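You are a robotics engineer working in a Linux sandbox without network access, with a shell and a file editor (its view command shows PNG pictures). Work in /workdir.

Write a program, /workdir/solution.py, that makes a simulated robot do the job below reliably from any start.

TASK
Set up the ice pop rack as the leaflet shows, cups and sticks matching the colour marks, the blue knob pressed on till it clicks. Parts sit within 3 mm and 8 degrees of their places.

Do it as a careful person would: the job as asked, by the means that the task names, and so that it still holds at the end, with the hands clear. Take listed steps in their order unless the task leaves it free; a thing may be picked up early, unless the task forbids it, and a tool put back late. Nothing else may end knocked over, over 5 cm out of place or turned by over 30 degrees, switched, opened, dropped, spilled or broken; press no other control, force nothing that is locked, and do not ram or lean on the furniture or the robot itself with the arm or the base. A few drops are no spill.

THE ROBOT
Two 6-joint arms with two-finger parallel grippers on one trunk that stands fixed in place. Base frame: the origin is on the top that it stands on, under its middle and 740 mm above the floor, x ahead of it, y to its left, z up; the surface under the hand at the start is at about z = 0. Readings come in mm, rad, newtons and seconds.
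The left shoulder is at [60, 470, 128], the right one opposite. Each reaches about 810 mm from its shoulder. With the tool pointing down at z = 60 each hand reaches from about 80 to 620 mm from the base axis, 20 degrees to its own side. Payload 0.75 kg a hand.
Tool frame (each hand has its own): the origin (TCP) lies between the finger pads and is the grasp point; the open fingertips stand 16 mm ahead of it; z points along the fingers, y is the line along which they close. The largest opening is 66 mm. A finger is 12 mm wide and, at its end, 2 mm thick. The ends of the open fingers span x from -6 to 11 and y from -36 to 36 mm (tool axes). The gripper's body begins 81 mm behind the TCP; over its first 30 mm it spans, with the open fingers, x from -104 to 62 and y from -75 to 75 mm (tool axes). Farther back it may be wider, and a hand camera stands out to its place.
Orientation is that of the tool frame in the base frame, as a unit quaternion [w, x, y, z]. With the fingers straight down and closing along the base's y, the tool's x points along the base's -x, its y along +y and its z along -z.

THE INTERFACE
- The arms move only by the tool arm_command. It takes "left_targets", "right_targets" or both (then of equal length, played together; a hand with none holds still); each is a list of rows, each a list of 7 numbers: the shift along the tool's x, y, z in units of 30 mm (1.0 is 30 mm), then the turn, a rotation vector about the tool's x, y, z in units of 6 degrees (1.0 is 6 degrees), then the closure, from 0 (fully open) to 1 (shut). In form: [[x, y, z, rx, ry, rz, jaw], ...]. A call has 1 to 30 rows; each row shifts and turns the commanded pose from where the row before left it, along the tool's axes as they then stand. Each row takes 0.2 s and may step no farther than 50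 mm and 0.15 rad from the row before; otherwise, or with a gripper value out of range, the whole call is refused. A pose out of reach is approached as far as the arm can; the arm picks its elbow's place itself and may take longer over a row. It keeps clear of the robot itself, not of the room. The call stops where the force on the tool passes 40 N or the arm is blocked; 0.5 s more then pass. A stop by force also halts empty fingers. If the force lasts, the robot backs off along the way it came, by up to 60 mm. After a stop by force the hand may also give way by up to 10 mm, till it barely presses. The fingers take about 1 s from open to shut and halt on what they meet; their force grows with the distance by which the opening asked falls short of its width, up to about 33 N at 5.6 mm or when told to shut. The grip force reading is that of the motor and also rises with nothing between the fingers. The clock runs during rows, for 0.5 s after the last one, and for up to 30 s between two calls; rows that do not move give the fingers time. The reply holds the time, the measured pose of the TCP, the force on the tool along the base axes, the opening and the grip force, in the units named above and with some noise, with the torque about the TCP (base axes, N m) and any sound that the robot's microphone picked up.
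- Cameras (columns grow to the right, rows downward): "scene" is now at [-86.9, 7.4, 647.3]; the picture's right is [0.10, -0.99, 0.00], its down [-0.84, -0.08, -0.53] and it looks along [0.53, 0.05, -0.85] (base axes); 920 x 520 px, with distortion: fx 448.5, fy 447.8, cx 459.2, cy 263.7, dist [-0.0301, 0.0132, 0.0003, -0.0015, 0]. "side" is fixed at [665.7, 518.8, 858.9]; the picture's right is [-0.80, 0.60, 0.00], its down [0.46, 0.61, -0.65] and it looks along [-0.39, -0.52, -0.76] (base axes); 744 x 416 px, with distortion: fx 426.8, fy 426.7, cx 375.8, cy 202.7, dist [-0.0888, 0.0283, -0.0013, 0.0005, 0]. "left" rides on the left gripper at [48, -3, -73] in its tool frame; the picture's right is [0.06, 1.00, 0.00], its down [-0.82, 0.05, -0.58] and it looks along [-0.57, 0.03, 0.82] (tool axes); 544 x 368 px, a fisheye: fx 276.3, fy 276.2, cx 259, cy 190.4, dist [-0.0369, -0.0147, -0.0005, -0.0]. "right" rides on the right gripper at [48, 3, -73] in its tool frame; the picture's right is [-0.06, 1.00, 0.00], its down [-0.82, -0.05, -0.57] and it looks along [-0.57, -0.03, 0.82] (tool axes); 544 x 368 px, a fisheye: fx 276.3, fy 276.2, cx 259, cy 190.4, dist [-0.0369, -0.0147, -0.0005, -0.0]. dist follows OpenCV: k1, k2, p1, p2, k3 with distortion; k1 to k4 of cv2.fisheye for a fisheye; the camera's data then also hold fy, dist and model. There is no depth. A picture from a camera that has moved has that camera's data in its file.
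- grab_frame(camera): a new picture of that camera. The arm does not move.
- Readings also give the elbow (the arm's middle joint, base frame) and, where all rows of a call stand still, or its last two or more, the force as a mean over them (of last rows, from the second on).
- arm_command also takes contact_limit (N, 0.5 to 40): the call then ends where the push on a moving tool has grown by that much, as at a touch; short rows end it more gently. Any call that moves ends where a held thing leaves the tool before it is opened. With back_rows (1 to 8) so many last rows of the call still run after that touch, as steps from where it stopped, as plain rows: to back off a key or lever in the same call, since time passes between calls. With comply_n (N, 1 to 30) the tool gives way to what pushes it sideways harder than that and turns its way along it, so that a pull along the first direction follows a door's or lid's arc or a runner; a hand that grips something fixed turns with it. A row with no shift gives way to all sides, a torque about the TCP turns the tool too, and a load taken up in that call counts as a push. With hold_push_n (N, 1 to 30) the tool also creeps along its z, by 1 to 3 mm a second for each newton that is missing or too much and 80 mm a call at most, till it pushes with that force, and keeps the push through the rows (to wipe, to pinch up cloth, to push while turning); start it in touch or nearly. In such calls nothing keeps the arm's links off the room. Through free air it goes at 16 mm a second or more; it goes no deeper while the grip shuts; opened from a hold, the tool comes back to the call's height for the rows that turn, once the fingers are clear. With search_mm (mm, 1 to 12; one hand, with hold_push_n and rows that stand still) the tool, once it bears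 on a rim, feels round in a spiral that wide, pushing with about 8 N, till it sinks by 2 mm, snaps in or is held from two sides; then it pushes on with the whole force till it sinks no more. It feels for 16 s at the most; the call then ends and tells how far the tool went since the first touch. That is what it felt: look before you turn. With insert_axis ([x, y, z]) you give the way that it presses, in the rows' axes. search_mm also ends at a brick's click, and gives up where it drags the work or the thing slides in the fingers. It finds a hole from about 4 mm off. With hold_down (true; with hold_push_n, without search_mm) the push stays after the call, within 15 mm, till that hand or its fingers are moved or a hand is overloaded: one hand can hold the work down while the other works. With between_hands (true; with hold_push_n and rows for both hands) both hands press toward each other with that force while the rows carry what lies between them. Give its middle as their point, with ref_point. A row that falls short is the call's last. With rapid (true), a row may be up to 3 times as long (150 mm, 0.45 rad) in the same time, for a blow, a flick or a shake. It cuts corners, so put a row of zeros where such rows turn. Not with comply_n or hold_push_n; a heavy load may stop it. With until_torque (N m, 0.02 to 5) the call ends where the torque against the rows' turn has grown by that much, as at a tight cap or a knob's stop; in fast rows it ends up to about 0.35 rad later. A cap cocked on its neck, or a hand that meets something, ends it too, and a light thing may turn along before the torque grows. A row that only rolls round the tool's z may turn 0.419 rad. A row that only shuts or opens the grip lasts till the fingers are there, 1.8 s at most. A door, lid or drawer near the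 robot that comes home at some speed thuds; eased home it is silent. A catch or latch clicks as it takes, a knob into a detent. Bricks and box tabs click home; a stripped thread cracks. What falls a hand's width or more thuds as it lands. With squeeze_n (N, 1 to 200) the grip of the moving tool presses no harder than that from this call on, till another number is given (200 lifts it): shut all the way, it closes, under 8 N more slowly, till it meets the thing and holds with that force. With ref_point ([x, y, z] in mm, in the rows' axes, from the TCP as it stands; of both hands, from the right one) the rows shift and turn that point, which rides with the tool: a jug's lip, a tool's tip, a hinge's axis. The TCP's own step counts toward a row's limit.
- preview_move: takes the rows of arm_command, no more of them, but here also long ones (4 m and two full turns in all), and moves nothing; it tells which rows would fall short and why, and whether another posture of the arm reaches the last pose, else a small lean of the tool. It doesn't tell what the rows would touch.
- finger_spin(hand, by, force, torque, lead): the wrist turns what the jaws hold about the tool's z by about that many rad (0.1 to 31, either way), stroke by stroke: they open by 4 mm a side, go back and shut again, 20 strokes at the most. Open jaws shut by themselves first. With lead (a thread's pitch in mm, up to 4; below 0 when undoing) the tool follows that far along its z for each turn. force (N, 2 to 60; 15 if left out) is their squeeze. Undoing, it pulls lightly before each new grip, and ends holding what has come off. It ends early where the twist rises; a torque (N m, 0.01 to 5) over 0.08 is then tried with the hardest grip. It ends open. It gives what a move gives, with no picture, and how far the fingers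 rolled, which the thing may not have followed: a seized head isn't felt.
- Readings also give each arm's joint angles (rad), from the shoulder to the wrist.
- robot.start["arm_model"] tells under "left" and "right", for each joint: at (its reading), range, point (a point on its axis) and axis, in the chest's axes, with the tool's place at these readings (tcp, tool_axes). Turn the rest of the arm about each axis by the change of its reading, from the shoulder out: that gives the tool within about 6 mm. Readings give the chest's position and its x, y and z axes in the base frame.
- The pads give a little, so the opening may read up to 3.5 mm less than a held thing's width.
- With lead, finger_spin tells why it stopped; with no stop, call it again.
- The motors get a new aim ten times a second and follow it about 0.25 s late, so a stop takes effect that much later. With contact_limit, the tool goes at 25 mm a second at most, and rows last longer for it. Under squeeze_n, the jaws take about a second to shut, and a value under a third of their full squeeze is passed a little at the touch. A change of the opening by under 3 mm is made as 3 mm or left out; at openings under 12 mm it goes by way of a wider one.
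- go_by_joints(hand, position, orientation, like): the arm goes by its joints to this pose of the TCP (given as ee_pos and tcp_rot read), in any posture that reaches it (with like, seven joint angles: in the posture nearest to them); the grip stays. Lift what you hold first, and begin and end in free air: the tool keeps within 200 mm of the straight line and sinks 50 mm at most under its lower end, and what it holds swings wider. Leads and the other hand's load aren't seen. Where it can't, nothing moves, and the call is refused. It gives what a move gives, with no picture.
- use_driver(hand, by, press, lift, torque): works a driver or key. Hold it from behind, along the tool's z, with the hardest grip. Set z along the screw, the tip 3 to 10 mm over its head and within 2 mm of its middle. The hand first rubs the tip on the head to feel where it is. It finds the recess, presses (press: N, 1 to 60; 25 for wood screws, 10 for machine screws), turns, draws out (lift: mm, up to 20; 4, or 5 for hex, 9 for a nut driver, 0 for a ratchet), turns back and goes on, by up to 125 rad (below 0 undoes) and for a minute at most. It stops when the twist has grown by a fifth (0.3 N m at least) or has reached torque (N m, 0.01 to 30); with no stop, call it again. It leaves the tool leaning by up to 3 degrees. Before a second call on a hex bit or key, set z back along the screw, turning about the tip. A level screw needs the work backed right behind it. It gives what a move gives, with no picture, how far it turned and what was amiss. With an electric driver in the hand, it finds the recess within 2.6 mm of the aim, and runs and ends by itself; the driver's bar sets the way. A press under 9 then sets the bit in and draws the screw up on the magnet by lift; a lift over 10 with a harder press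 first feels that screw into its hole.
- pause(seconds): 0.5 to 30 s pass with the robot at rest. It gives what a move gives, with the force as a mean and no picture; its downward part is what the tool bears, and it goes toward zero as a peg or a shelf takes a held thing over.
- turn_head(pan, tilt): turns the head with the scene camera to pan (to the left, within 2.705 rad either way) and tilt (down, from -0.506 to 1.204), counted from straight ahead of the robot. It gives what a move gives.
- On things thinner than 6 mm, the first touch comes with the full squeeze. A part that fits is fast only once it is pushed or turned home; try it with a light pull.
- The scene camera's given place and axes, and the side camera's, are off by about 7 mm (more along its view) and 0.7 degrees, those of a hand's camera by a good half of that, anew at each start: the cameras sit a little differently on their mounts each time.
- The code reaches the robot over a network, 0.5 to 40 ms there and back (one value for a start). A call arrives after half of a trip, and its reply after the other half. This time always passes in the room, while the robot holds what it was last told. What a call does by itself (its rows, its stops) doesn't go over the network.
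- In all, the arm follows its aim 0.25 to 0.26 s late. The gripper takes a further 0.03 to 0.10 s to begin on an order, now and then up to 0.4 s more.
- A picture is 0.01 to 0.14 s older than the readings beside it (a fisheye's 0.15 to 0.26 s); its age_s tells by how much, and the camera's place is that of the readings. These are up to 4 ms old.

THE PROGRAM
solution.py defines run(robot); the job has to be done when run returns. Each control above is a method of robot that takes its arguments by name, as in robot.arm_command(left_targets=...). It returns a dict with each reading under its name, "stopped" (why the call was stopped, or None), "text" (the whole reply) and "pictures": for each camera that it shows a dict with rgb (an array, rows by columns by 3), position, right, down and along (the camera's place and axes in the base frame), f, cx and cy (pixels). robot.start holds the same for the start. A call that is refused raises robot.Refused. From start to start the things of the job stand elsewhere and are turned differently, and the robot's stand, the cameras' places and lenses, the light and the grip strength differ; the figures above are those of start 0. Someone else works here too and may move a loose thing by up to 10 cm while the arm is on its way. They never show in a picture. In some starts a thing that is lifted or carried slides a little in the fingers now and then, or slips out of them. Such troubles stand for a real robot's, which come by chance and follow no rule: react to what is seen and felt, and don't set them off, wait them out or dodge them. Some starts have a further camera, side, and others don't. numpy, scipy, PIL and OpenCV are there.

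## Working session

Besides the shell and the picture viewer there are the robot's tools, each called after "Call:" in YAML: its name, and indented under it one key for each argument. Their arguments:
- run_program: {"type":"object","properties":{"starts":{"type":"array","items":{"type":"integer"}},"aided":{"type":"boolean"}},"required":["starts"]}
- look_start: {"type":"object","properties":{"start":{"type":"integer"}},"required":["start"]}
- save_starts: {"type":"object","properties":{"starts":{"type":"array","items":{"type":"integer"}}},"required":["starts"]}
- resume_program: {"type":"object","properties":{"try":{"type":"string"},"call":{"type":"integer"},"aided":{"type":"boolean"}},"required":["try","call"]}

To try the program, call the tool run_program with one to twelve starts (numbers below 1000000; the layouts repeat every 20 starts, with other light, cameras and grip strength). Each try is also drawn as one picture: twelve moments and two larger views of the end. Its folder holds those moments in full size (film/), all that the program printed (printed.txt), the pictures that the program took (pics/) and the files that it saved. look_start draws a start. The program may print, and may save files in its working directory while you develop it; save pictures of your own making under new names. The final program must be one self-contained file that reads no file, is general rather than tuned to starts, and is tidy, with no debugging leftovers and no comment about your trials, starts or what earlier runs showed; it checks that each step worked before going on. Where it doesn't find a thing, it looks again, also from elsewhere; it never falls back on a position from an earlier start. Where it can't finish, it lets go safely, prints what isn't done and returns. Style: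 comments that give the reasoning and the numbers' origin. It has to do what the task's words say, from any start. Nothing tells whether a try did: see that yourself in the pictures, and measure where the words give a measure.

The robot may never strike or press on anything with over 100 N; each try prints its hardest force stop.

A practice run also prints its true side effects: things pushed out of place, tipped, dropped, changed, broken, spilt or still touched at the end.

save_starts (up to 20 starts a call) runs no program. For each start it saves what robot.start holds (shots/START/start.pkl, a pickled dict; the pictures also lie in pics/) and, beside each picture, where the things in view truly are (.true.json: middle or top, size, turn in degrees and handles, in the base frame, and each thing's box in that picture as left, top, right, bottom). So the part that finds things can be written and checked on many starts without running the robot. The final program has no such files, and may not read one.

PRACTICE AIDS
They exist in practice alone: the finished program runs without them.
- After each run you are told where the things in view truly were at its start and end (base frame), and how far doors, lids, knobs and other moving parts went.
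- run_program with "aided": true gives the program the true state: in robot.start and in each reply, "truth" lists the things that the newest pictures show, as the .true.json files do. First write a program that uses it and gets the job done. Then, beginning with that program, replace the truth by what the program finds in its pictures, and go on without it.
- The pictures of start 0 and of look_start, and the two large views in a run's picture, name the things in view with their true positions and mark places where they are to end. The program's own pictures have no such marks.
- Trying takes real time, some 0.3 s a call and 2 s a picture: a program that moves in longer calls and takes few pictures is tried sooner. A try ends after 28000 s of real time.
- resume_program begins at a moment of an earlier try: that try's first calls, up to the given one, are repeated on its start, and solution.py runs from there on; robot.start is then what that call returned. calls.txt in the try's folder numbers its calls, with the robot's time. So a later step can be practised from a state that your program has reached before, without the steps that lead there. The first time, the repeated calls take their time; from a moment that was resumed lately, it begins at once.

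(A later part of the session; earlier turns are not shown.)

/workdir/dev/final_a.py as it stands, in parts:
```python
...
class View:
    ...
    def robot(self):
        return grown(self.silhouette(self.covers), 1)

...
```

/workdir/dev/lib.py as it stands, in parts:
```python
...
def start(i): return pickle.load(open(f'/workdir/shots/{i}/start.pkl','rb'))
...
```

Call:
run_program:
  starts: [140,141,142,143,144,147,148,150,155,156,157,159]

```text
start 140: the program ran to its end; ended at 729 s after 477 calls; force stops 0; side effects: none; picture: runs/029_start140/film.png
truly, at the start (base frame, mm): red ice pop cup middle [451.0, 313.0, 37.0], turned -137.0 degrees; red ice pop stick middle [272.0, -384.0, 48.0], turned -85.0 degrees; yellow ice pop cup middle [302.0, 429.0, 37.0], turned -114.0 degrees; yellow ice pop stick middle [386.0, -274.0, 48.0], turned -74.0 degrees; green ice pop cup middle [188.0, 78.0, 37.0], turned -176.0 degrees; green ice pop stick middle [264.0, -280.0, 48.0], turned -85.0 degrees; yellow ice pop cup middle [441.0, 155.0, 37.0], turned -13.0 degrees; yellow ice pop stick middle [268.0, -332.0, 48.0], turned -85.0 degrees; green ice pop cup middle [75.0, 130.0, 37.0], turned 174.0 degrees; green ice pop stick middle [415.0, -374.0, 48.0], turned -74.0 degrees; red ice pop cup middle [426.0, -13.0, 37.0], turned 140.0 degrees; red ice pop stick middle [401.0, -324.0, 48.0], turned -74.0 degrees; stick guide middle [174.0, -119.0, 18.0], turned -91.0 degrees; lock knob middle [406.0, -128.0, 13.0], turned -142.0 degrees; cup rest middle [335.0, 255.0, 33.0], turned -90.0 degrees; cup rest middle [220.0, 255.0, 33.0], turned -90.0 degrees
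truly, at the end (base frame, mm): red ice pop cup middle [329.0, 58.0, 49.0], turned 90.0 degrees; red ice pop stick middle [331.0, -159.0, 80.0], turned -90.0 degrees; yellow ice pop cup middle [330.0, 20.0, 49.0], turned 90.0 degrees; yellow ice pop stick middle [330.0, 19.0, 80.0], turned 94.0 degrees; green ice pop cup middle [331.0, -120.0, 49.0], turned -90.0 degrees; green ice pop stick middle [331.0, -19.0, 80.0], turned -90.0 degrees; yellow ice pop cup middle [329.0, -82.0, 49.0], turned -91.0 degrees; yellow ice pop stick middle [331.0, -82.0, 80.0], turned -90.0 degrees; green ice pop cup middle [329.0, -18.0, 49.0], turned 89.0 degrees; green ice pop stick middle [331.0, -120.0, 80.0], turned -90.0 degrees; red ice pop cup middle [331.0, -158.0, 49.0], turned 90.0 degrees; red ice pop stick middle [331.0, 57.0, 80.0], turned -91.0 degrees; stick guide middle [331.0, -51.0, 90.0], turned -90.0 degrees; lock knob middle [330.0, -50.0, 108.0], turned -30.0 degrees; stick rest middle [268.0, -332.0, 31.0], turned -85.0 degrees; stick rest middle [402.0, -324.0, 31.0], turned -73.0 degrees
The rack is set up.

start 141: the program ran to its end; ended at 721 s after 508 calls; force stops 0; side effects: none; picture: runs/029_start141/film.png
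truly, at the start (base frame, mm): red ice pop cup middle [209.0, 390.0, 37.0], turned 65.0 degrees; red ice pop stick middle [247.0, -370.0, 48.0], turned -123.0 degrees; yellow ice pop cup middle [124.0, 175.0, 37.0], turned 30.0 degrees; yellow ice pop stick middle [478.0, -230.0, 48.0], turned -102.0 degrees; green ice pop cup middle [305.0, 396.0, 37.0], turned -47.0 degrees; green ice pop stick middle [303.0, -283.0, 48.0], turned -123.0 degrees; yellow ice pop cup middle [169.0, 261.0, 37.0], turned 73.0 degrees; yellow ice pop stick middle [275.0, -326.0, 48.0], turned -123.0 degrees; green ice pop cup middle [129.0, 78.0, 37.0], turned -172.0 degrees; green ice pop stick middle [457.0, -331.0, 48.0], turned -102.0 degrees; red ice pop cup middle [486.0, 11.0, 37.0], turned -59.0 degrees; red ice pop stick middle [468.0, -280.0, 48.0], turned -102.0 degrees; stick guide middle [237.0, -54.0, 18.0], turned -98.0 degrees; lock knob middle [111.0, 2.0, 13.0], turned 6.0 degrees; cup rest middle [385.0, 255.0, 33.0], turned -90.0 degrees; cup rest middle [270.0, 255.0, 33.0], turned -90.0 degrees
truly, at the end (base frame, mm): red ice pop cup middle [380.0, 58.0, 49.0], turned 90.0 degrees; red ice pop stick middle [379.0, -160.0, 80.0], turned -90.0 degrees; yellow ice pop cup middle [379.0, -82.0, 49.0], turned 90.0 degrees; yellow ice pop stick middle [379.0, 19.0, 80.0], turned -90.0 degrees; green ice pop cup middle [380.0, -18.0, 49.0], turned -92.0 degrees; green ice pop stick middle [379.0, -19.0, 80.0], turned -91.0 degrees; yellow ice pop cup middle [381.0, 20.0, 49.0], turned 90.0 degrees; yellow ice pop stick middle [379.0, -83.0, 80.0], turned -90.0 degrees; green ice pop cup middle [380.0, -120.0, 49.0], turned -90.0 degrees; green ice pop stick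 middle [379.0, -122.0, 80.0], turned -90.0 degrees; red ice pop cup middle [379.0, -158.0, 49.0], turned -90.0 degrees; red ice pop stick middle [380.0, 57.0, 80.0], turned -92.0 degrees; stick guide middle [379.0, -51.0, 90.0], turned -90.0 degrees; lock knob middle [380.0, -50.0, 108.0], turned -40.0 degrees; stick rest middle [275.0, -327.0, 31.0], turned -123.0 degrees; cup rest middle [270.0, 255.0, 33.0], turned -90.0 degrees
The rack is set up.

start 142: the program ran to its end; ended at 733 s after 529 calls; force stops 0; side effects: none; picture: runs/029_start142/film.png
truly, at the start (base frame, mm): red ice pop cup middle [144.0, 19.0, 37.0], turned 144.0 degrees; red ice pop stick middle [297.0, -425.0, 48.0], turned -96.0 degrees; yellow ice pop cup middle [140.0, 308.0, 37.0], turned -103.0 degrees; yellow ice pop stick middle [480.0, -240.0, 48.0], turned -102.0 degrees; green ice pop cup middle [492.0, 143.0, 37.0], turned -107.0 degrees; green ice pop stick middle [307.0, -322.0, 48.0], turned -96.0 degrees; yellow ice pop cup middle [339.0, 420.0, 37.0], turned 98.0 degrees; yellow ice pop stick middle [302.0, -373.0, 48.0], turned -96.0 degrees; green ice pop cup middle [177.0, 134.0, 37.0], turned 150.0 degrees; green ice pop stick middle [459.0, -342.0, 48.0], turned -102.0 degrees; red ice pop cup middle [480.0, -13.0, 37.0], turned 171.0 degrees; red ice pop stick middle [470.0, -291.0, 48.0], turned -102.0 degrees; stick guide middle [268.0, -41.0, 18.0], turned -93.0 degrees; lock knob middle [429.0, -414.0, 13.0], turned 104.0 degrees; cup rest middle [385.0, 255.0, 33.0], turned -90.0 degrees; cup rest middle [270.0, 255.0, 33.0], turned -90.0 degrees
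truly, at the end (base frame, mm): red ice pop cup middle [381.0, 58.0, 49.0], turned 90.0 degrees; red ice pop stick middle [381.0, -157.0, 80.0], turned -90.0 degrees; yellow ice pop cup middle [380.0, -82.0, 49.0], turned 90.0 degrees; yellow ice pop stick middle [380.0, 21.0, 80.0], turned -90.0 degrees; green ice pop cup middle [380.0, -19.0, 49.0], turned -90.0 degrees; green ice pop stick middle [381.0, -17.0, 80.0], turned -90.0 degrees; yellow ice pop cup middle [380.0, 20.0, 49.0], turned 91.0 degrees; yellow ice pop stick middle [381.0, -81.0, 80.0], turned -90.0 degrees; green ice pop cup middle [379.0, -121.0, 49.0], turned 90.0 degrees; green ice pop stick middle [382.0, -120.0, 80.0], turned -90.0 degrees; red ice pop cup middle [381.0, -159.0, 49.0], turned -90.0 degrees; red ice pop stick middle [380.0, 59.0, 80.0], turned -91.0 degrees; stick guide middle [381.0, -49.0, 90.0], turned -90.0 degrees; lock knob middle [380.0, -50.0, 108.0], turned 104.0 degrees; stick rest middle [301.0, -372.0, 31.0], turned -96.0 degrees; cup rest middle [270.0, 255.0, 33.0], turned -90.0 degrees
The rack is set up.

start 143: the program ran to its end; ended at 834 s after 582 calls; force stops 0; side effects: none; picture: runs/029_start143/film.png
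truly, at the start (base frame, mm): red ice pop cup middle [195.0, 329.0, 37.0], turned 173.0 degrees; red ice pop stick middle [253.0, -317.0, 48.0], turned -111.0 degrees; yellow ice pop cup middle [153.0, 166.0, 37.0], turned -55.0 degrees; yellow ice pop stick middle [548.0, -204.0, 48.0], turned -105.0 degrees; green ice pop cup middle [485.0, 44.0, 37.0], turned -133.0 degrees; green ice pop stick middle [290.0, -220.0, 48.0], turned -111.0 degrees; yellow ice pop cup middle [454.0, 241.0, 13.0], turned 36.0 degrees; yellow ice pop stick middle [272.0, -269.0, 48.0], turned -111.0 degrees; green ice pop cup middle [475.0, 361.0, 37.0], turned 72.0 degrees; green ice pop stick middle [521.0, -304.0, 48.0], turned -105.0 degrees; red ice pop cup middle [52.0, 151.0, 37.0], turned -28.0 degrees; red ice pop stick middle [534.0, -254.0, 48.0], turned -105.0 degrees; stick guide middle [274.0, 15.0, 18.0], turned -89.0 degrees; lock knob middle [417.0, -162.0, 13.0], turned -159.0 degrees; stick rest middle [272.0, -269.0, 31.0], turned -111.0 degrees; cup rest middle [270.0, 355.0, 33.0], turned -90.0 degrees
truly, at the end (base frame, mm): red ice pop cup middle [381.0, 158.0, 49.0], turned 90.0 degrees; red ice pop stick middle [380.0, -57.0, 80.0], turned -90.0 degrees; yellow ice pop cup middle [380.0, 19.0, 49.0], turned -90.0 degrees; yellow ice pop stick middle [381.0, 121.0, 80.0], turned -90.0 degrees; green ice pop cup middle [379.0, -20.0, 49.0], turned -91.0 degrees; green ice pop stick middle [381.0, 83.0, 80.0], turned -91.0 degrees; yellow ice pop cup middle [380.0, 120.0, 49.0], turned 89.0 degrees; yellow ice pop stick middle [381.0, 19.0, 80.0], turned -91.0 degrees; green ice pop cup middle [380.0, 82.0, 49.0], turned -91.0 degrees; green ice pop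 stick middle [380.0, -19.0, 80.0], turned -90.0 degrees; red ice pop cup middle [379.0, -58.0, 49.0], turned 90.0 degrees; red ice pop stick middle [381.0, 158.0, 80.0], turned -90.0 degrees; stick guide middle [380.0, 51.0, 90.0], turned -90.0 degrees; lock knob middle [380.0, 50.0, 108.0], turned -136.0 degrees; cup rest middle [270.0, 355.0, 33.0], turned -90.0 degrees; cup rest middle [385.0, 355.0, 33.0], turned -90.0 degrees
The rack is set up.

start 144: the program ran to its end; ended at 686 s after 489 calls; force stops 0; side effects: none; picture: runs/029_start144/film.png
truly, at the start (base frame, mm): red ice pop cup middle [438.0, 83.0, 37.0], turned -40.0 degrees; red ice pop stick middle [209.0, -369.0, 48.0], turned -76.0 degrees; yellow ice pop cup middle [225.0, 492.0, 37.0], turned -168.0 degrees; yellow ice pop stick middle [323.0, -219.0, 48.0], turned -91.0 degrees; green ice pop cup middle [101.0, 53.0, 37.0], turned -172.0 degrees; green ice pop stick middle [184.0, -268.0, 48.0], turned -76.0 degrees; yellow ice pop cup middle [410.0, 169.0, 37.0], turned -167.0 degrees; yellow ice pop stick middle [197.0, -319.0, 48.0], turned -76.0 degrees; green ice pop cup middle [59.0, 176.0, 37.0], turned 38.0 degrees; green ice pop stick middle [322.0, -323.0, 48.0], turned -91.0 degrees; red ice pop cup middle [264.0, 177.0, 37.0], turned -54.0 degrees; red ice pop stick middle [322.0, -271.0, 48.0], turned -91.0 degrees; stick guide middle [191.0, -13.0, 18.0], turned -90.0 degrees; lock knob middle [415.0, -46.0, 13.0], turned -124.0 degrees; stick rest middle [322.0, -271.0, 31.0], turned -91.0 degrees; stick rest middle [197.0, -319.0, 31.0], turned -76.0 degrees
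truly, at the end (base frame, mm): red ice pop cup middle [330.0, -108.0, 49.0], turned -89.0 degrees; red ice pop stick middle [330.0, -110.0, 80.0], turned -91.0 degrees; yellow ice pop cup middle [329.0, 71.0, 49.0], turned 90.0 degrees; yellow ice pop stick middle [330.0, 68.0, 80.0], turned -90.0 degrees; green ice pop cup middle [329.0, -71.0, 49.0], turned -90.0 degrees; green ice pop stick middle [329.0, 31.0, 80.0], turned -90.0 degrees; yellow ice pop cup middle [331.0, -32.0, 49.0], turned 90.0 degrees; yellow ice pop stick middle [330.0, -34.0, 80.0], turned -89.0 degrees; green ice pop cup middle [331.0, 32.0, 49.0], turned 90.0 degrees; green ice pop stick middle [331.0, -72.0, 80.0], turned -91.0 degrees; red ice pop cup middle [331.0, 108.0, 49.0], turned -90.0 degrees; red ice pop stick middle [330.0, 106.0, 80.0], turned -90.0 degrees; stick guide middle [330.0, -1.0, 90.0], turned -90.0 degrees; lock knob middle [330.0, 0.0, 108.0], turned 170.0 degrees; stick rest middle [195.0, -319.0, 31.0], turned -75.0 degrees; cup rest middle [220.0, 305.0, 33.0], turned -90.0 degrees
The rack is set up.

start 147: the program ran to its end; ended at 704 s after 503 calls; force stops 0; side effects: none; picture: runs/029_start147/film.png
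truly, at the start (base frame, mm): red ice pop cup middle [268.0, 420.0, 37.0], turned 27.0 degrees; red ice pop stick middle [248.0, -483.0, 48.0], turned -103.0 degrees; yellow ice pop cup middle [129.0, 157.0, 37.0], turned -132.0 degrees; yellow ice pop stick middle [429.0, -284.0, 48.0], turned -102.0 degrees; green ice pop cup middle [447.0, -51.0, 37.0], turned 151.0 degrees; green ice pop stick middle [271.0, -382.0, 48.0], turned -103.0 degrees; yellow ice pop cup middle [486.0, 200.0, 37.0], turned 19.0 degrees; yellow ice pop stick middle [259.0, -433.0, 48.0], turned -103.0 degrees; green ice pop cup middle [341.0, 364.0, 37.0], turned 23.0 degrees; green ice pop stick middle [407.0, -386.0, 48.0], turned -102.0 degrees; red ice pop cup middle [430.0, -183.0, 37.0], turned 134.0 degrees; red ice pop stick middle [418.0, -335.0, 48.0], turned -102.0 degrees; stick guide middle [195.0, -58.0, 18.0], turned -77.0 degrees; lock knob middle [70.0, -216.0, 13.0], turned 18.0 degrees; cup rest middle [335.0, 205.0, 33.0], turned -90.0 degrees; cup rest middle [220.0, 205.0, 33.0], turned -90.0 degrees
truly, at the end (base frame, mm): red ice pop cup middle [330.0, 8.0, 49.0], turned -91.0 degrees; red ice pop stick middle [329.0, -210.0, 80.0], turned -90.0 degrees; yellow ice pop cup middle [330.0, -132.0, 49.0], turned -90.0 degrees; yellow ice pop stick middle [329.0, -31.0, 80.0], turned -91.0 degrees; green ice pop cup middle [330.0, -171.0, 49.0], turned 90.0 degrees; green ice pop stick middle [329.0, -69.0, 80.0], turned -92.0 degrees; yellow ice pop cup middle [329.0, -29.0, 49.0], turned -90.0 degrees; yellow ice pop stick middle [328.0, -133.0, 80.0], turned -90.0 degrees; green ice pop cup middle [331.0, -68.0, 49.0], turned -91.0 degrees; green ice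 pop stick middle [329.0, -171.0, 80.0], turned -89.0 degrees; red ice pop cup middle [329.0, -209.0, 49.0], turned -90.0 degrees; red ice pop stick middle [329.0, 7.0, 80.0], turned -94.0 degrees; stick guide middle [329.0, -101.0, 90.0], turned -90.0 degrees; lock knob middle [330.0, -100.0, 108.0], turned -28.0 degrees; stick rest middle [258.0, -431.0, 31.0], turned -103.0 degrees; stick rest middle [418.0, -335.0, 31.0], turned -102.0 degrees
The rack is set up.

start 148: the program ran to its end; ended at 643 s after 454 calls; force stops 0; side effects: none; picture: runs/029_start148/film.png
truly, at the start (base frame, mm): red ice pop cup middle [473.0, -94.0, 37.0], turned 21.0 degrees; red ice pop stick middle [252.0, -416.0, 48.0], turned -98.0 degrees; yellow ice pop cup middle [448.0, 422.0, 37.0], turned 152.0 degrees; yellow ice pop stick middle [409.0, -306.0, 48.0], turned -75.0 degrees; green ice pop cup middle [156.0, 131.0, 37.0], turned -44.0 degrees; green ice pop stick middle [266.0, -313.0, 48.0], turned -98.0 degrees; yellow ice pop cup middle [478.0, 212.0, 37.0], turned 1.0 degrees; yellow ice pop stick middle [259.0, -364.0, 48.0], turned -98.0 degrees; green ice pop cup middle [367.0, 435.0, 37.0], turned 44.0 degrees; green ice pop stick middle [437.0, -407.0, 48.0], turned -75.0 degrees; red ice pop cup middle [75.0, 241.0, 37.0], turned -98.0 degrees; red ice pop stick middle [423.0, -356.0, 48.0], turned -75.0 degrees; stick guide middle [250.0, -71.0, 18.0], turned -93.0 degrees; lock knob middle [118.0, -79.0, 13.0], turned -13.0 degrees; wooden rest middle [250.0, -71.0, 7.0], turned -93.0 degrees; cup rest middle [270.0, 255.0, 33.0], turned -90.0 degrees
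truly, at the end (base frame, mm): red ice pop cup middle [381.0, -159.0, 49.0], turned 90.0 degrees; red ice pop stick middle [379.0, -158.0, 80.0], turned -90.0 degrees; yellow ice pop cup middle [379.0, 21.0, 49.0], turned 90.0 degrees; yellow ice pop stick middle [379.0, 20.0, 80.0], turned -90.0 degrees; green ice pop cup middle [380.0, -120.0, 49.0], turned -91.0 degrees; green ice pop stick middle [380.0, -19.0, 80.0], turned -90.0 degrees; yellow ice pop cup middle [380.0, -82.0, 49.0], turned -92.0 degrees; yellow ice pop stick middle [380.0, -83.0, 80.0], turned -90.0 degrees; green ice pop cup middle [380.0, -18.0, 49.0], turned -91.0 degrees; green ice pop stick middle [378.0, -120.0, 80.0], turned 90.0 degrees; red ice pop cup middle [380.0, 58.0, 49.0], turned -91.0 degrees; red ice pop stick middle [380.0, 58.0, 80.0], turned -90.0 degrees; stick guide middle [379.0, -50.0, 90.0], turned -90.0 degrees; lock knob middle [380.0, -50.0, 108.0], turned -60.0 degrees; stick rest middle [259.0, -364.0, 31.0], turned -98.0 degrees; stick rest middle [423.0, -356.0, 31.0], turned -75.0 degrees
The rack is set up.

start 150: the program ran to its end; ended at 718 s after 492 calls; force stops 1, the hardest at 40 N; side effects: none; picture: runs/029_start150/film.png
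truly, at the start (base frame, mm): red ice pop cup middle [445.0, 105.0, 37.0], turned 2.0 degrees; red ice pop stick middle [257.0, -421.0, 48.0], turned -81.0 degrees; yellow ice pop cup middle [117.0, 100.0, 37.0], turned -116.0 degrees; yellow ice pop stick middle [426.0, -296.0, 48.0], turned -118.0 degrees; green ice pop cup middle [560.0, 307.0, 37.0], turned -30.0 degrees; green ice pop stick middle [240.0, -318.0, 48.0], turned -81.0 degrees; yellow ice pop cup middle [226.0, 433.0, 37.0], turned -138.0 degrees; yellow ice pop stick middle [249.0, -369.0, 48.0], turned -81.0 degrees; green ice pop cup middle [486.0, 330.0, 37.0], turned 47.0 degrees; green ice pop stick middle [378.0, -388.0, 48.0], turned -118.0 degrees; red ice pop cup middle [94.0, 211.0, 37.0], turned -132.0 degrees; red ice pop stick middle [402.0, -342.0, 48.0], turned -118.0 degrees; stick guide middle [272.0, -91.0, 18.0], turned -93.0 degrees; lock knob middle [117.0, -50.0, 13.0], turned 2.0 degrees; cup rest middle [385.0, 255.0, 33.0], turned -90.0 degrees; cup rest middle [270.0, 255.0, 33.0], turned -90.0 degrees
truly, at the end (base frame, mm): red ice pop cup middle [380.0, -158.0, 49.0], turned -90.0 degrees; red ice pop stick middle [379.0, -158.0, 80.0], turned -90.0 degrees; yellow ice pop cup middle [380.0, -82.0, 49.0], turned -90.0 degrees; yellow ice pop stick middle [380.0, 19.0, 80.0], turned -91.0 degrees; green ice pop cup middle [379.0, -121.0, 49.0], turned -90.0 degrees; green ice pop stick middle [379.0, -19.0, 80.0], turned -90.0 degrees; yellow ice pop cup middle [379.0, 20.0, 49.0], turned 90.0 degrees; yellow ice pop stick middle [379.0, -83.0, 80.0], turned -91.0 degrees; green ice pop cup middle [380.0, -18.0, 49.0], turned -91.0 degrees; green ice pop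 stick middle [380.0, -121.0, 80.0], turned -91.0 degrees; red ice pop cup middle [380.0, 57.0, 49.0], turned -90.0 degrees; red ice pop stick middle [380.0, 57.0, 80.0], turned -91.0 degrees; stick guide middle [379.0, -51.0, 90.0], turned -90.0 degrees; lock knob middle [380.0, -50.0, 108.0], turned -23.0 degrees; stick rest middle [247.0, -369.0, 31.0], turned -80.0 degrees; stick rest middle [399.0, -342.0, 31.0], turned -116.0 degrees
The rack is set up.

start 155: the program ran to its end; ended at 871 s after 656 calls; force stops 0; side effects: none; picture: runs/029_start155/film.png
truly, at the start (base frame, mm): red ice pop cup middle [464.0, 271.0, 37.0], turned 169.0 degrees; red ice pop stick middle [311.0, -310.0, 48.0], turned -91.0 degrees; yellow ice pop cup middle [74.0, 309.0, 37.0], turned -21.0 degrees; yellow ice pop stick middle [501.0, -209.0, 48.0], turned -84.0 degrees; green ice pop cup middle [128.0, 91.0, 37.0], turned 85.0 degrees; green ice pop stick middle [313.0, -206.0, 48.0], turned -91.0 degrees; yellow ice pop cup middle [103.0, 161.0, 37.0], turned 39.0 degrees; yellow ice pop stick middle [312.0, -258.0, 48.0], turned -91.0 degrees; green ice pop cup middle [472.0, 198.0, 37.0], turned 59.0 degrees; green ice pop stick middle [511.0, -313.0, 48.0], turned -84.0 degrees; red ice pop cup middle [143.0, 256.0, 37.0], turned -96.0 degrees; red ice pop stick middle [506.0, -261.0, 48.0], turned -84.0 degrees; stick guide middle [266.0, 31.0, 18.0], turned -89.0 degrees; lock knob middle [172.0, -239.0, 13.0], turned 107.0 degrees; stick rest middle [312.0, -258.0, 31.0], turned -91.0 degrees; wooden rest middle [266.0, 31.0, 7.0], turned -89.0 degrees
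truly, at the end (base frame, mm): red ice pop cup middle [380.0, 157.0, 49.0], turned 90.0 degrees; red ice pop stick middle [379.0, -60.0, 80.0], turned -89.0 degrees; yellow ice pop cup middle [380.0, 120.0, 49.0], turned -90.0 degrees; yellow ice pop stick middle [378.0, 120.0, 80.0], turned -91.0 degrees; green ice pop cup middle [380.0, -21.0, 49.0], turned 90.0 degrees; green ice pop stick middle [379.0, 81.0, 80.0], turned -91.0 degrees; yellow ice pop cup middle [380.0, 17.0, 49.0], turned 90.0 degrees; yellow ice pop stick middle [378.0, 17.0, 80.0], turned -89.0 degrees; green ice pop cup middle [381.0, 82.0, 49.0], turned 90.0 degrees; green ice pop stick middle [378.0, -22.0, 80.0], turned -90.0 degrees; red ice pop cup middle [379.0, -58.0, 49.0], turned -90.0 degrees; red ice pop stick middle [380.0, 156.0, 80.0], turned -90.0 degrees; stick guide middle [379.0, 49.0, 90.0], turned -90.0 degrees; lock knob middle [380.0, 50.0, 108.0], turned 150.0 degrees; cup rest middle [270.0, 355.0, 33.0], turned -90.0 degrees; cup rest middle [385.0, 355.0, 33.0], turned -90.0 degrees
The rack is set up.

start 156: the program ran to its end; ended at 905 s after 721 calls; force stops 6, the hardest at 40 N; side effects: none; picture: runs/029_start156/film.png
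truly, at the start (base frame, mm): red ice pop cup middle [483.0, 229.0, 37.0], turned -80.0 degrees; red ice pop stick middle [227.0, -319.0, 48.0], turned -91.0 degrees; yellow ice pop cup middle [165.0, 257.0, 37.0], turned 28.0 degrees; yellow ice pop stick middle [540.0, -176.0, 48.0], turned -87.0 degrees; green ice pop cup middle [465.0, -77.0, 37.0], turned -169.0 degrees; green ice pop stick middle [229.0, -215.0, 48.0], turned -91.0 degrees; yellow ice pop cup middle [489.0, 330.0, 37.0], turned -2.0 degrees; yellow ice pop stick middle [228.0, -267.0, 48.0], turned -91.0 degrees; green ice pop cup middle [469.0, 481.0, 37.0], turned 113.0 degrees; green ice pop stick middle [546.0, -280.0, 48.0], turned -87.0 degrees; red ice pop cup middle [154.0, 161.0, 37.0], turned -116.0 degrees; red ice pop stick middle [543.0, -228.0, 48.0], turned -87.0 degrees; stick guide middle [255.0, 50.0, 18.0], turned -90.0 degrees; lock knob middle [320.0, -32.0, 13.0], turned 8.0 degrees; wooden rest middle [255.0, 50.0, 7.0], turned -90.0 degrees; cup rest middle [270.0, 355.0, 33.0], turned -90.0 degrees
truly, at the end (base frame, mm): red ice pop cup middle [380.0, 158.0, 49.0], turned -90.0 degrees; red ice pop stick middle [227.0, -319.0, 48.0], turned -91.0 degrees; yellow ice pop cup middle [380.0, 18.0, 49.0], turned 89.0 degrees; yellow ice pop stick middle [380.0, 120.0, 80.0], turned -90.0 degrees; green ice pop cup middle [381.0, -20.0, 49.0], turned -90.0 degrees; green ice pop stick middle [390.0, 179.0, 100.0], turned -74.0 degrees; yellow ice pop cup middle [379.0, 120.0, 49.0], turned -91.0 degrees; yellow ice pop stick middle [228.0, -267.0, 48.0], turned -91.0 degrees; green ice pop cup middle [380.0, 82.0, 49.0], turned 89.0 degrees; green ice pop stick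 middle [546.0, -280.0, 48.0], turned -87.0 degrees; red ice pop cup middle [380.0, -58.0, 49.0], turned -90.0 degrees; red ice pop stick middle [401.0, 104.0, 100.0], turned -89.0 degrees; stick guide middle [381.0, 49.0, 90.0], turned -90.0 degrees; lock knob middle [380.0, 50.0, 108.0], turned -37.0 degrees; cup rest middle [270.0, 355.0, 33.0], turned -90.0 degrees; cup rest middle [385.0, 355.0, 33.0], turned -90.0 degrees
Not finished: there is no place to put the green stick down.
Not in its place: the red stick.
Not in its place: the yellow stick.
Not in its place: the green stick.
Not in its place: the green stick.

start 157: the program ran to its end; ended at 678 s after 483 calls; force stops 0; side effects: none; picture: runs/029_start157/film.png
truly, at the start (base frame, mm): red ice pop cup middle [411.0, 294.0, 37.0], turned 11.0 degrees; red ice pop stick middle [233.0, -321.0, 48.0], turned -79.0 degrees; yellow ice pop cup middle [408.0, 478.0, 37.0], turned 152.0 degrees; yellow ice pop stick middle [365.0, -237.0, 48.0], turned -97.0 degrees; green ice pop cup middle [426.0, -73.0, 37.0], turned -102.0 degrees; green ice pop stick middle [213.0, -219.0, 48.0], turned -79.0 degrees; yellow ice pop cup middle [92.0, 102.0, 37.0], turned -141.0 degrees; yellow ice pop stick middle [223.0, -270.0, 48.0], turned -79.0 degrees; green ice pop cup middle [448.0, 373.0, 37.0], turned 122.0 degrees; green ice pop stick middle [352.0, -340.0, 48.0], turned -97.0 degrees; red ice pop cup middle [92.0, 234.0, 37.0], turned -69.0 degrees; red ice pop stick middle [359.0, -289.0, 48.0], turned -97.0 degrees; stick guide middle [217.0, -4.0, 18.0], turned -84.0 degrees; lock knob middle [133.0, -92.0, 13.0], turned 12.0 degrees; stick rest middle [359.0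, -289.0, 31.0], turned -97.0 degrees; stick rest middle [223.0, -270.0, 31.0], turned -79.0 degrees
truly, at the end (base frame, mm): red ice pop cup middle [330.0, 108.0, 49.0], turned -90.0 degrees; red ice pop stick middle [331.0, -110.0, 80.0], turned -90.0 degrees; yellow ice pop cup middle [331.0, 70.0, 49.0], turned 90.0 degrees; yellow ice pop stick middle [331.0, 69.0, 80.0], turned -90.0 degrees; green ice pop cup middle [330.0, -70.0, 49.0], turned -90.0 degrees; green ice pop stick middle [330.0, 32.0, 80.0], turned -90.0 degrees; yellow ice pop cup middle [331.0, -32.0, 49.0], turned -90.0 degrees; yellow ice pop stick middle [330.0, -33.0, 80.0], turned -90.0 degrees; green ice pop cup middle [331.0, 32.0, 49.0], turned 90.0 degrees; green ice pop stick middle [329.0, -71.0, 80.0], turned -90.0 degrees; red ice pop cup middle [330.0, -107.0, 49.0], turned -90.0 degrees; red ice pop stick middle [330.0, 106.0, 80.0], turned -90.0 degrees; stick guide middle [330.0, -1.0, 90.0], turned -90.0 degrees; lock knob middle [330.0, 0.0, 108.0], turned 32.0 degrees; cup rest middle [220.0, 305.0, 33.0], turned -90.0 degrees; cup rest middle [335.0, 305.0, 33.0], turned -90.0 degrees
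The rack is set up.

start 159: the program ran to its end; ended at 878 s after 576 calls; force stops 0; side effects: none; picture: runs/029_start159/film.png
truly, at the start (base frame, mm): red ice pop cup middle [493.0, 225.0, 37.0], turned -144.0 degrees; red ice pop stick middle [325.0, -341.0, 48.0], turned -81.0 degrees; yellow ice pop cup middle [123.0, 13.0, 37.0], turned -12.0 degrees; yellow ice pop stick middle [473.0, -246.0, 48.0], turned -98.0 degrees; green ice pop cup middle [450.0, 116.0, 37.0], turned -110.0 degrees; green ice pop stick middle [309.0, -238.0, 48.0], turned -81.0 degrees; yellow ice pop cup middle [191.0, 301.0, 37.0], turned -5.0 degrees; yellow ice pop stick middle [317.0, -290.0, 48.0], turned -81.0 degrees; green ice pop cup middle [230.0, 466.0, 37.0], turned 34.0 degrees; green ice pop stick middle [458.0, -349.0, 48.0], turned -98.0 degrees; red ice pop cup middle [143.0, 218.0, 37.0], turned -18.0 degrees; red ice pop stick middle [465.0, -297.0, 48.0], turned -98.0 degrees; stick guide middle [244.0, 20.0, 18.0], turned -94.0 degrees; lock knob middle [503.0, 3.0, 13.0], turned -123.0 degrees; wooden rest middle [244.0, 20.0, 7.0], turned -94.0 degrees; cup rest middle [385.0, 305.0, 33.0], turned -90.0 degrees
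truly, at the end (base frame, mm): red ice pop cup middle [379.0, 108.0, 49.0], turned 90.0 degrees; red ice pop stick middle [379.0, -110.0, 80.0], turned -90.0 degrees; yellow ice pop cup middle [380.0, -32.0, 49.0], turned -90.0 degrees; yellow ice pop stick middle [381.0, 69.0, 80.0], turned -91.0 degrees; green ice pop cup middle [379.0, -71.0, 49.0], turned -90.0 degrees; green ice pop stick middle [380.0, 31.0, 80.0], turned -89.0 degrees; yellow ice pop cup middle [380.0, 70.0, 49.0], turned -90.0 degrees; yellow ice pop stick middle [379.0, -33.0, 80.0], turned -90.0 degrees; green ice pop cup middle [381.0, 32.0, 49.0], turned -91.0 degrees; green ice pop stick middle [379.0, -71.0, 80.0], turned -90.0 degrees; red ice pop cup middle [381.0, -107.0, 49.0], turned -90.0 degrees; red ice pop stick middle [381.0, 108.0, 80.0], turned -90.0 degrees; stick guide middle [380.0, -1.0, 90.0], turned -90.0 degrees; lock knob middle [380.0, 0.0, 108.0], turned -179.0 degrees; cup rest middle [270.0, 305.0, 33.0], turned -90.0 degrees; stick rest middle [315.0, -289.0, 31.0], turned -82.0 degrees
The rack is set up.
```

```bash
cd /workdir; md5sum solution.py; ls runs/029_start156 runs/029_start156/film; ls runs/029_start156/pics | wc -l; wc -l runs/029_start156/calls.txt; sed -n '1,3p;400,404p' runs/029_start156/calls.txt | cut -c1-300; grep -n -i "stop" runs/029_start156/calls.txt | cut -c1-250 | head -20
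```

```text
0c8e89bcc9f9ee196e60b7a5eca85f6d  solution.py
runs/029_start156:
calls.txt
film
film.png
pics
printed.txt
solution.py

runs/029_start156/film:
00_0s.png
01_44s.png
02_93s.png
03_127s.png
04_177s.png
05_250s.png
06_339s.png
07_428s.png
08_587s.png
09_686s.png
10_806s.png
11_905s.png
282
721 runs/029_start156/calls.txt
1 0.8 s go_by_joints
2 4.1 s arm_command
3 4.8 s go_by_joints
400 560.2 s arm_command
401 561.3 s arm_command
402 562.8 s arm_command
403 568.3 s arm_command
404 568.3 s grab_frame
```

View /workdir/runs/029_start156/film.png

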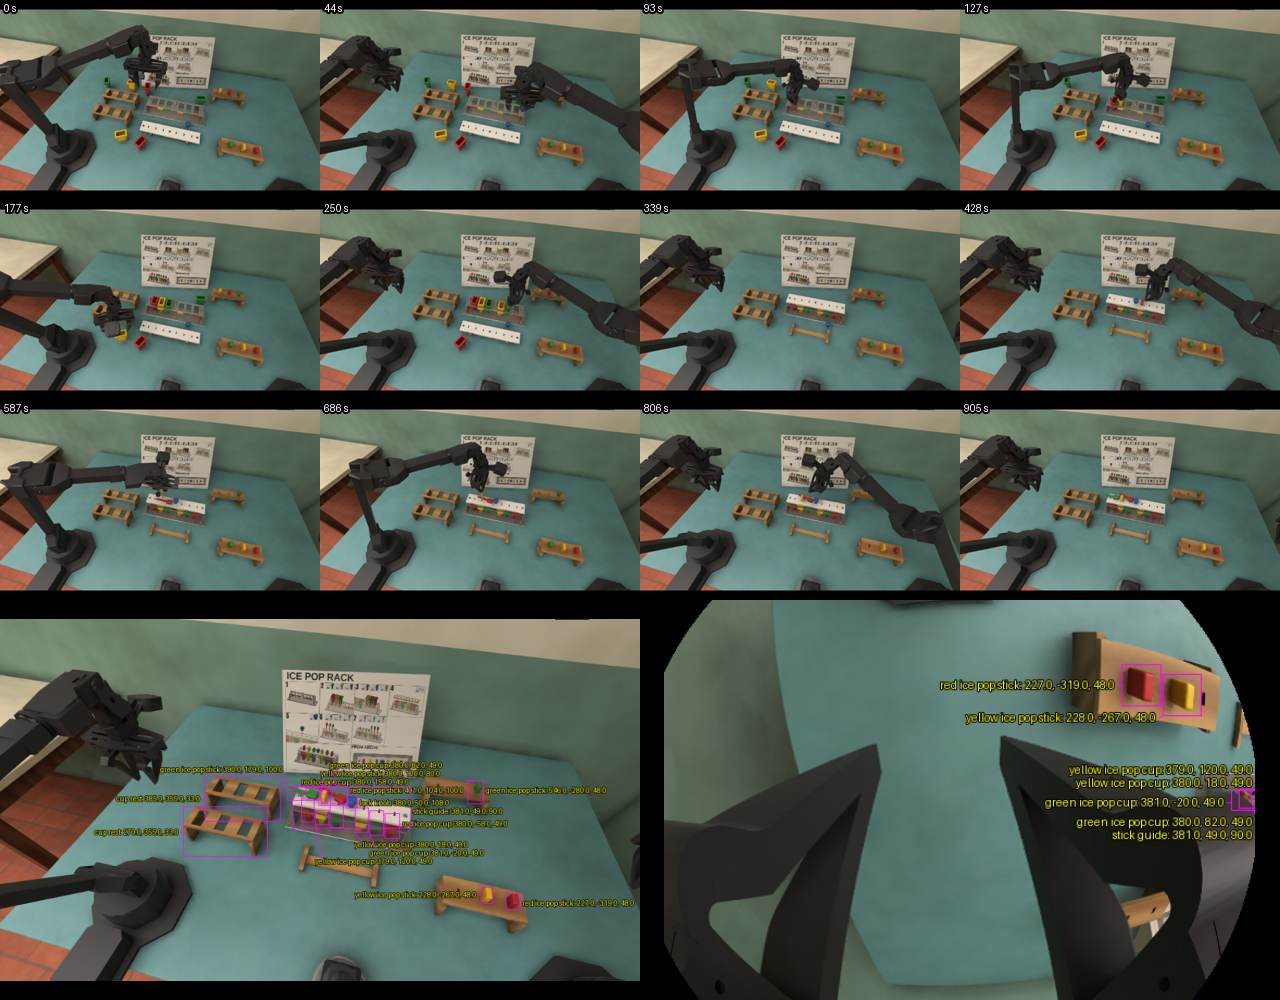

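```bash
cd /workdir; ls runs/029_start156/pics | grep png | tr '\n' ' ' | cut -c1-2500; echo; grep grab_frame runs/029_start156/calls.txt | awk '{printf "%d:%d@%ds ", NR, $1, $2}' | cut -c600-2400; cat dev/ims.py; cat runs/029_start156/pics/$(ls runs/029_start156/pics | grep json | sed -n 80p)
```

```text
000_left.png 000_right.png 000_scene.png 000_side.png 006_scene.png 009_left.png 011_left.png 014_left.png 018_right.png 021_right.png 023_right.png 027_left.png 030_left.png 038_left.png 041_left.png 057_left.png 060_left.png 062_left.png 074_left.png 076_left.png 091_left.png 093_left.png 096_left.png 105_left.png 107_left.png 121_left.png 123_left.png 125_left.png 136_left.png 140_left.png 154_left.png 158_right.png 160_right.png 175_right.png 181_right.png 196_right.png 198_right.png 201_right.png 211_right.png 214_right.png 227_right.png 229_scene.png 231_left.png 233_left.png 243_left.png 247_left.png 256_left.png 259_scene.png 261_left.png 263_left.png 273_left.png 275_left.png 278_left.png 282_left.png 294_left.png 297_scene.png 299_right.png 301_right.png 310_right.png 318_right.png 320_right.png 335_left.png 337_left.png 346_left.png 351_left.png 364_left.png 368_right.png 370_right.png 378_right.png 381_right.png 388_right.png 393_right.png 398_right.png 403_right.png 406_right.png 411_right.png 414_right.png 431_left.png 433_left.png 445_left.png 447_left.png 455_left.png 459_left.png 465_left.png 471_left.png 475_left.png 479_left.png 483_left.png 489_left.png 493_left.png 498_left.png 502_left.png 511_left.png 513_left.png 517_left.png 521_left.png 525_left.png 528_left.png 546_left.png 548_left.png 549_left.png 551_left.png 560_left.png 566_left.png 578_left.png 580_left.png 581_left.png 583_left.png 591_left.png 598_left.png 600_left.png 605_left.png 609_left.png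 622_left.png 624_left.png 625_left.png 627_left.png 637_left.png 641_left.png 654_left.png 657_right.png 659_right.png 668_right.png 676_right.png 683_right.png 690_right.png 692_right.png 701_right.png 708_right.png 713_right.png 716_right.png 725_right.png 729_right.png 737_right.png 739_right.png 743_right.png 745_right.png 749_right.png 754_right.png 760_right.png 762_right.png 

2s 55:275@404s 56:283@412s 57:285@414s 58:299@437s 59:301@439s 60:309@451s 61:314@456s 62:327@470s 63:330@479s 64:332@482s 65:340@493s 66:343@495s 67:349@501s 68:354@506s 69:359@510s 70:364@515s 71:367@517s 72:372@522s 73:375@524s 74:391@550s 75:393@552s 76:404@568s 77:406@570s 78:414@581s 79:418@585s 80:423@590s 81:429@595s 82:433@599s 83:437@602s 84:441@606s 85:447@612s 86:451@615s 87:455@619s 88:459@622s 89:468@631s 90:470@632s 91:474@636s 92:478@639s 93:482@643s 94:485@645s 95:502@664s 96:504@670s 97:505@671s 98:507@673s 99:516@685s 100:521@689s 101:533@702s 102:535@705s 103:536@705s 104:538@707s 105:546@717s 106:552@723s 107:554@724s 108:559@729s 109:563@732s 110:576@747s 111:578@750s 112:579@750s 113:581@752s 114:590@763s 115:594@767s 116:607@781s 117:610@790s 118:612@792s 119:620@805s 120:628@813s 121:635@820s 122:642@827s 123:644@828s 124:653@837s 125:660@844s 126:664@848s 127:667@850s 128:676@859s 129:680@863s 130:688@870s 131:690@872s 132:694@875s 133:696@876s 134:700@880s 135:705@884s 136:711@890s 137:713@891s 
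# python ims.py cols scale RUN/START:CALL ... -> /tmp/a.png of the dev overlays
import sys,glob,cv2,numpy as np
cols,k=int(sys.argv[1]),float(sys.argv[2]);ims=[]
for a in sys.argv[3:]:
    r,c=a.split(':');r,s=r.split('/')
    f=sorted(glob.glob(f'/workdir/runs/{int(r):03d}_start{s}/v{int(c):04d}_*.jpg'))[0];im=cv2.imread(f)
    im=cv2.resize(im,(int(1088*k),int(736*k)),interpolation=cv2.INTER_AREA);cv2.putText(im,a,(5,20),0,.6,(255,255,255),2);ims.append(im)
while len(ims)%cols: ims.append(ims[0]*0)
cv2.imwrite('/tmp/a.png',np.vstack([np.hstack(ims[i:i+cols]) for i in range(0,len(ims),cols)]))
{"position": [271.4, -21.6, 209.4], "right": [-0.0371, 0.9993, 0.0067], "down": [0.4069, 0.009, 0.9134], "along": [0.9127, 0.0365, -0.4069], "f": 276.3, "cx": 259.0, "cy": 190.4, "fy": 276.2, "dist": [-0.0369, -0.0147, -0.0005, -0.0], "model": "fisheye", "age_s": 0.23}
```

```bash
cd /workdir; cat > dev/pics.py <<'EOF'
# python pics.py RUNDIR cols scale name... -> /tmp/a.png of a run's own pictures
import sys,cv2,numpy as np,glob
d,cols,k=sys.argv[1],int(sys.argv[2]),float(sys.argv[3]);ims=[]
for a in sys.argv[4:]:
    f=glob.glob(f'/workdir/runs/{d}/pics/{int(a):03d}_*.png')[0];im=cv2.imread(f)
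    if 'scene' not in f: im=im[::-1,::-1]
    im=cv2.resize(im,(int(544*k),int(368*k)),interpolation=cv2.INTER_AREA).copy();cv2.putText(im,f.split('/')[-1][:-4],(5,16),0,.5,(255,255,255),2);ims.append(im)
while len(ims)%cols: ims.append(ims[0]*0)
cv2.imwrite('/tmp/a.png',np.vstack([np.hstack(ims[i:i+cols]) for i in range(0,len(ims),cols)]))
EOF
python dev/pics.py 029_start156 4 0.7 378 381 388 393 398 403 406 411 414 431 433 445 447 455 459 465
```

```text
(no output)
```

View /tmp/a.png

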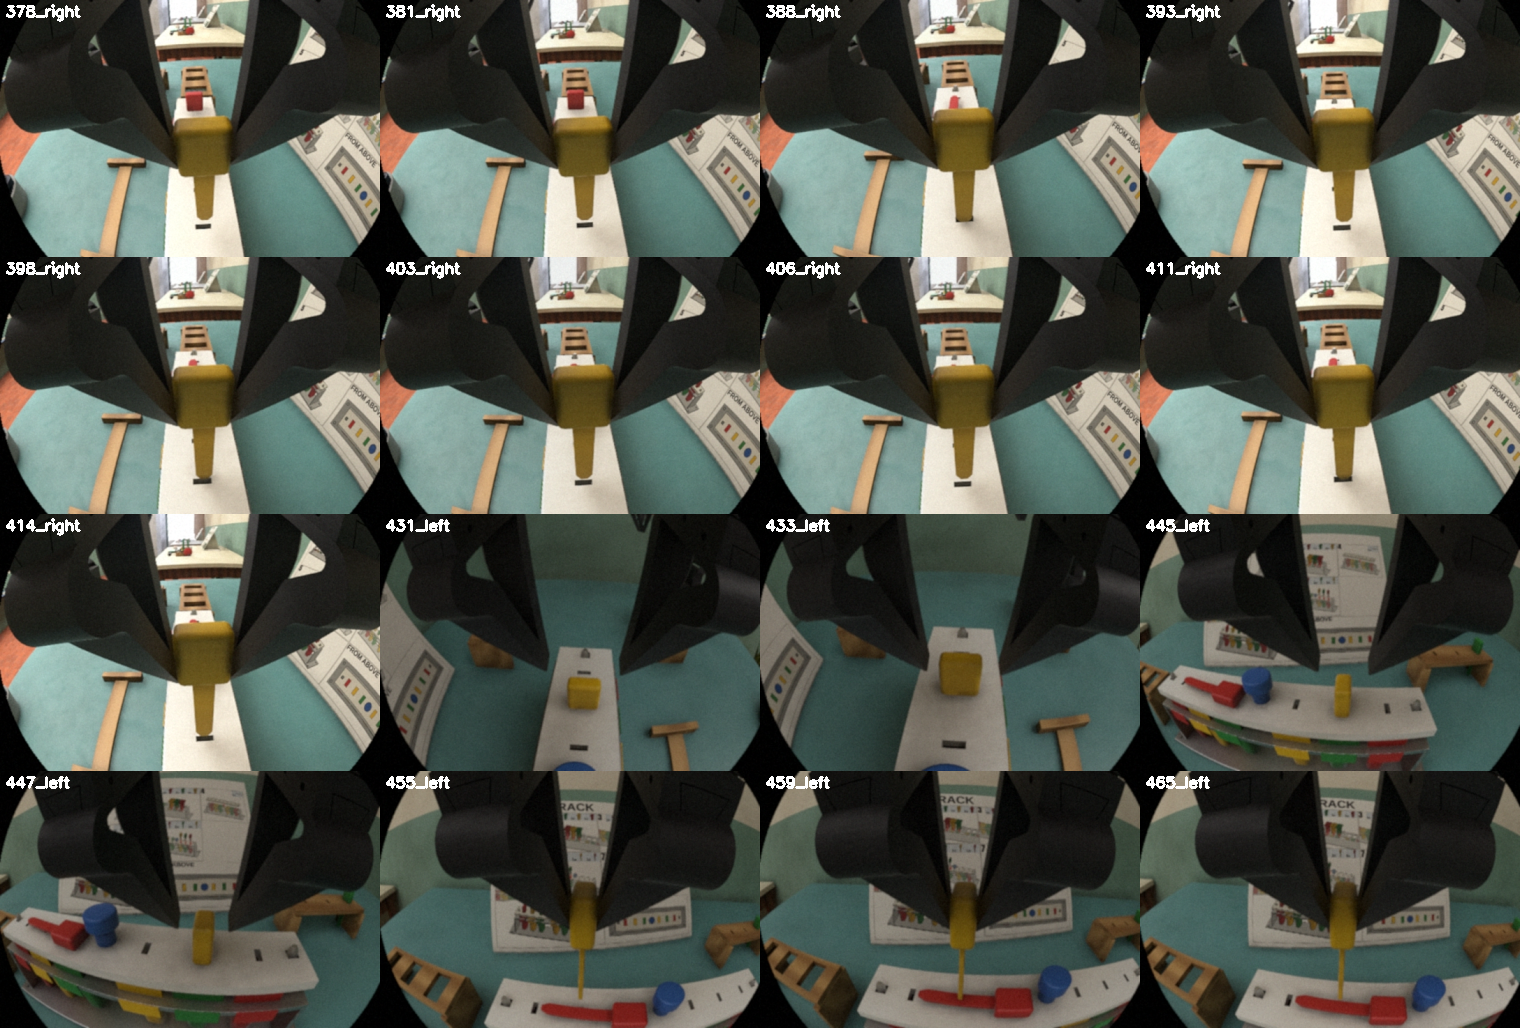

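```bash
cd /workdir; python dev/pics.py 029_start156 4 0.6 528 546 566 609 654 676 690 708 716 737 749 762; sed -n 338,352p runs/029_start156/calls.txt | tr '\n' ';'; cat > solution.py <<'EOF'
def run(robot):
    print(robot.start["text"][:900])
    for k in range(3):
        r = robot.grab_frame(camera="scene")
        print(r.get("time_s"), [(t["name"], t["centre"], t["tilt"]) for t in (r["truth"]["things"] if isinstance(r["truth"], dict) else r["truth"]) if "red ice pop stick" in t["name"] or "guide" in t["name"]])
        robot.pause(seconds=0.5)
EOF
```

```text
338 490.0 s arm_command;339 493.3 s arm_command;340 493.3 s grab_frame;341 494.6 s arm_command;342 495.7 s arm_command;343 495.7 s grab_frame;344 496.9 s arm_command;345 498.0 s arm_command;346 499.1 s arm_command;347 500.2 s arm_command;348 501.4 s arm_command;349 501.4 s grab_frame;350 502.6 s arm_command;351 503.9 s arm_command;352 505.1 s arm_command;
```

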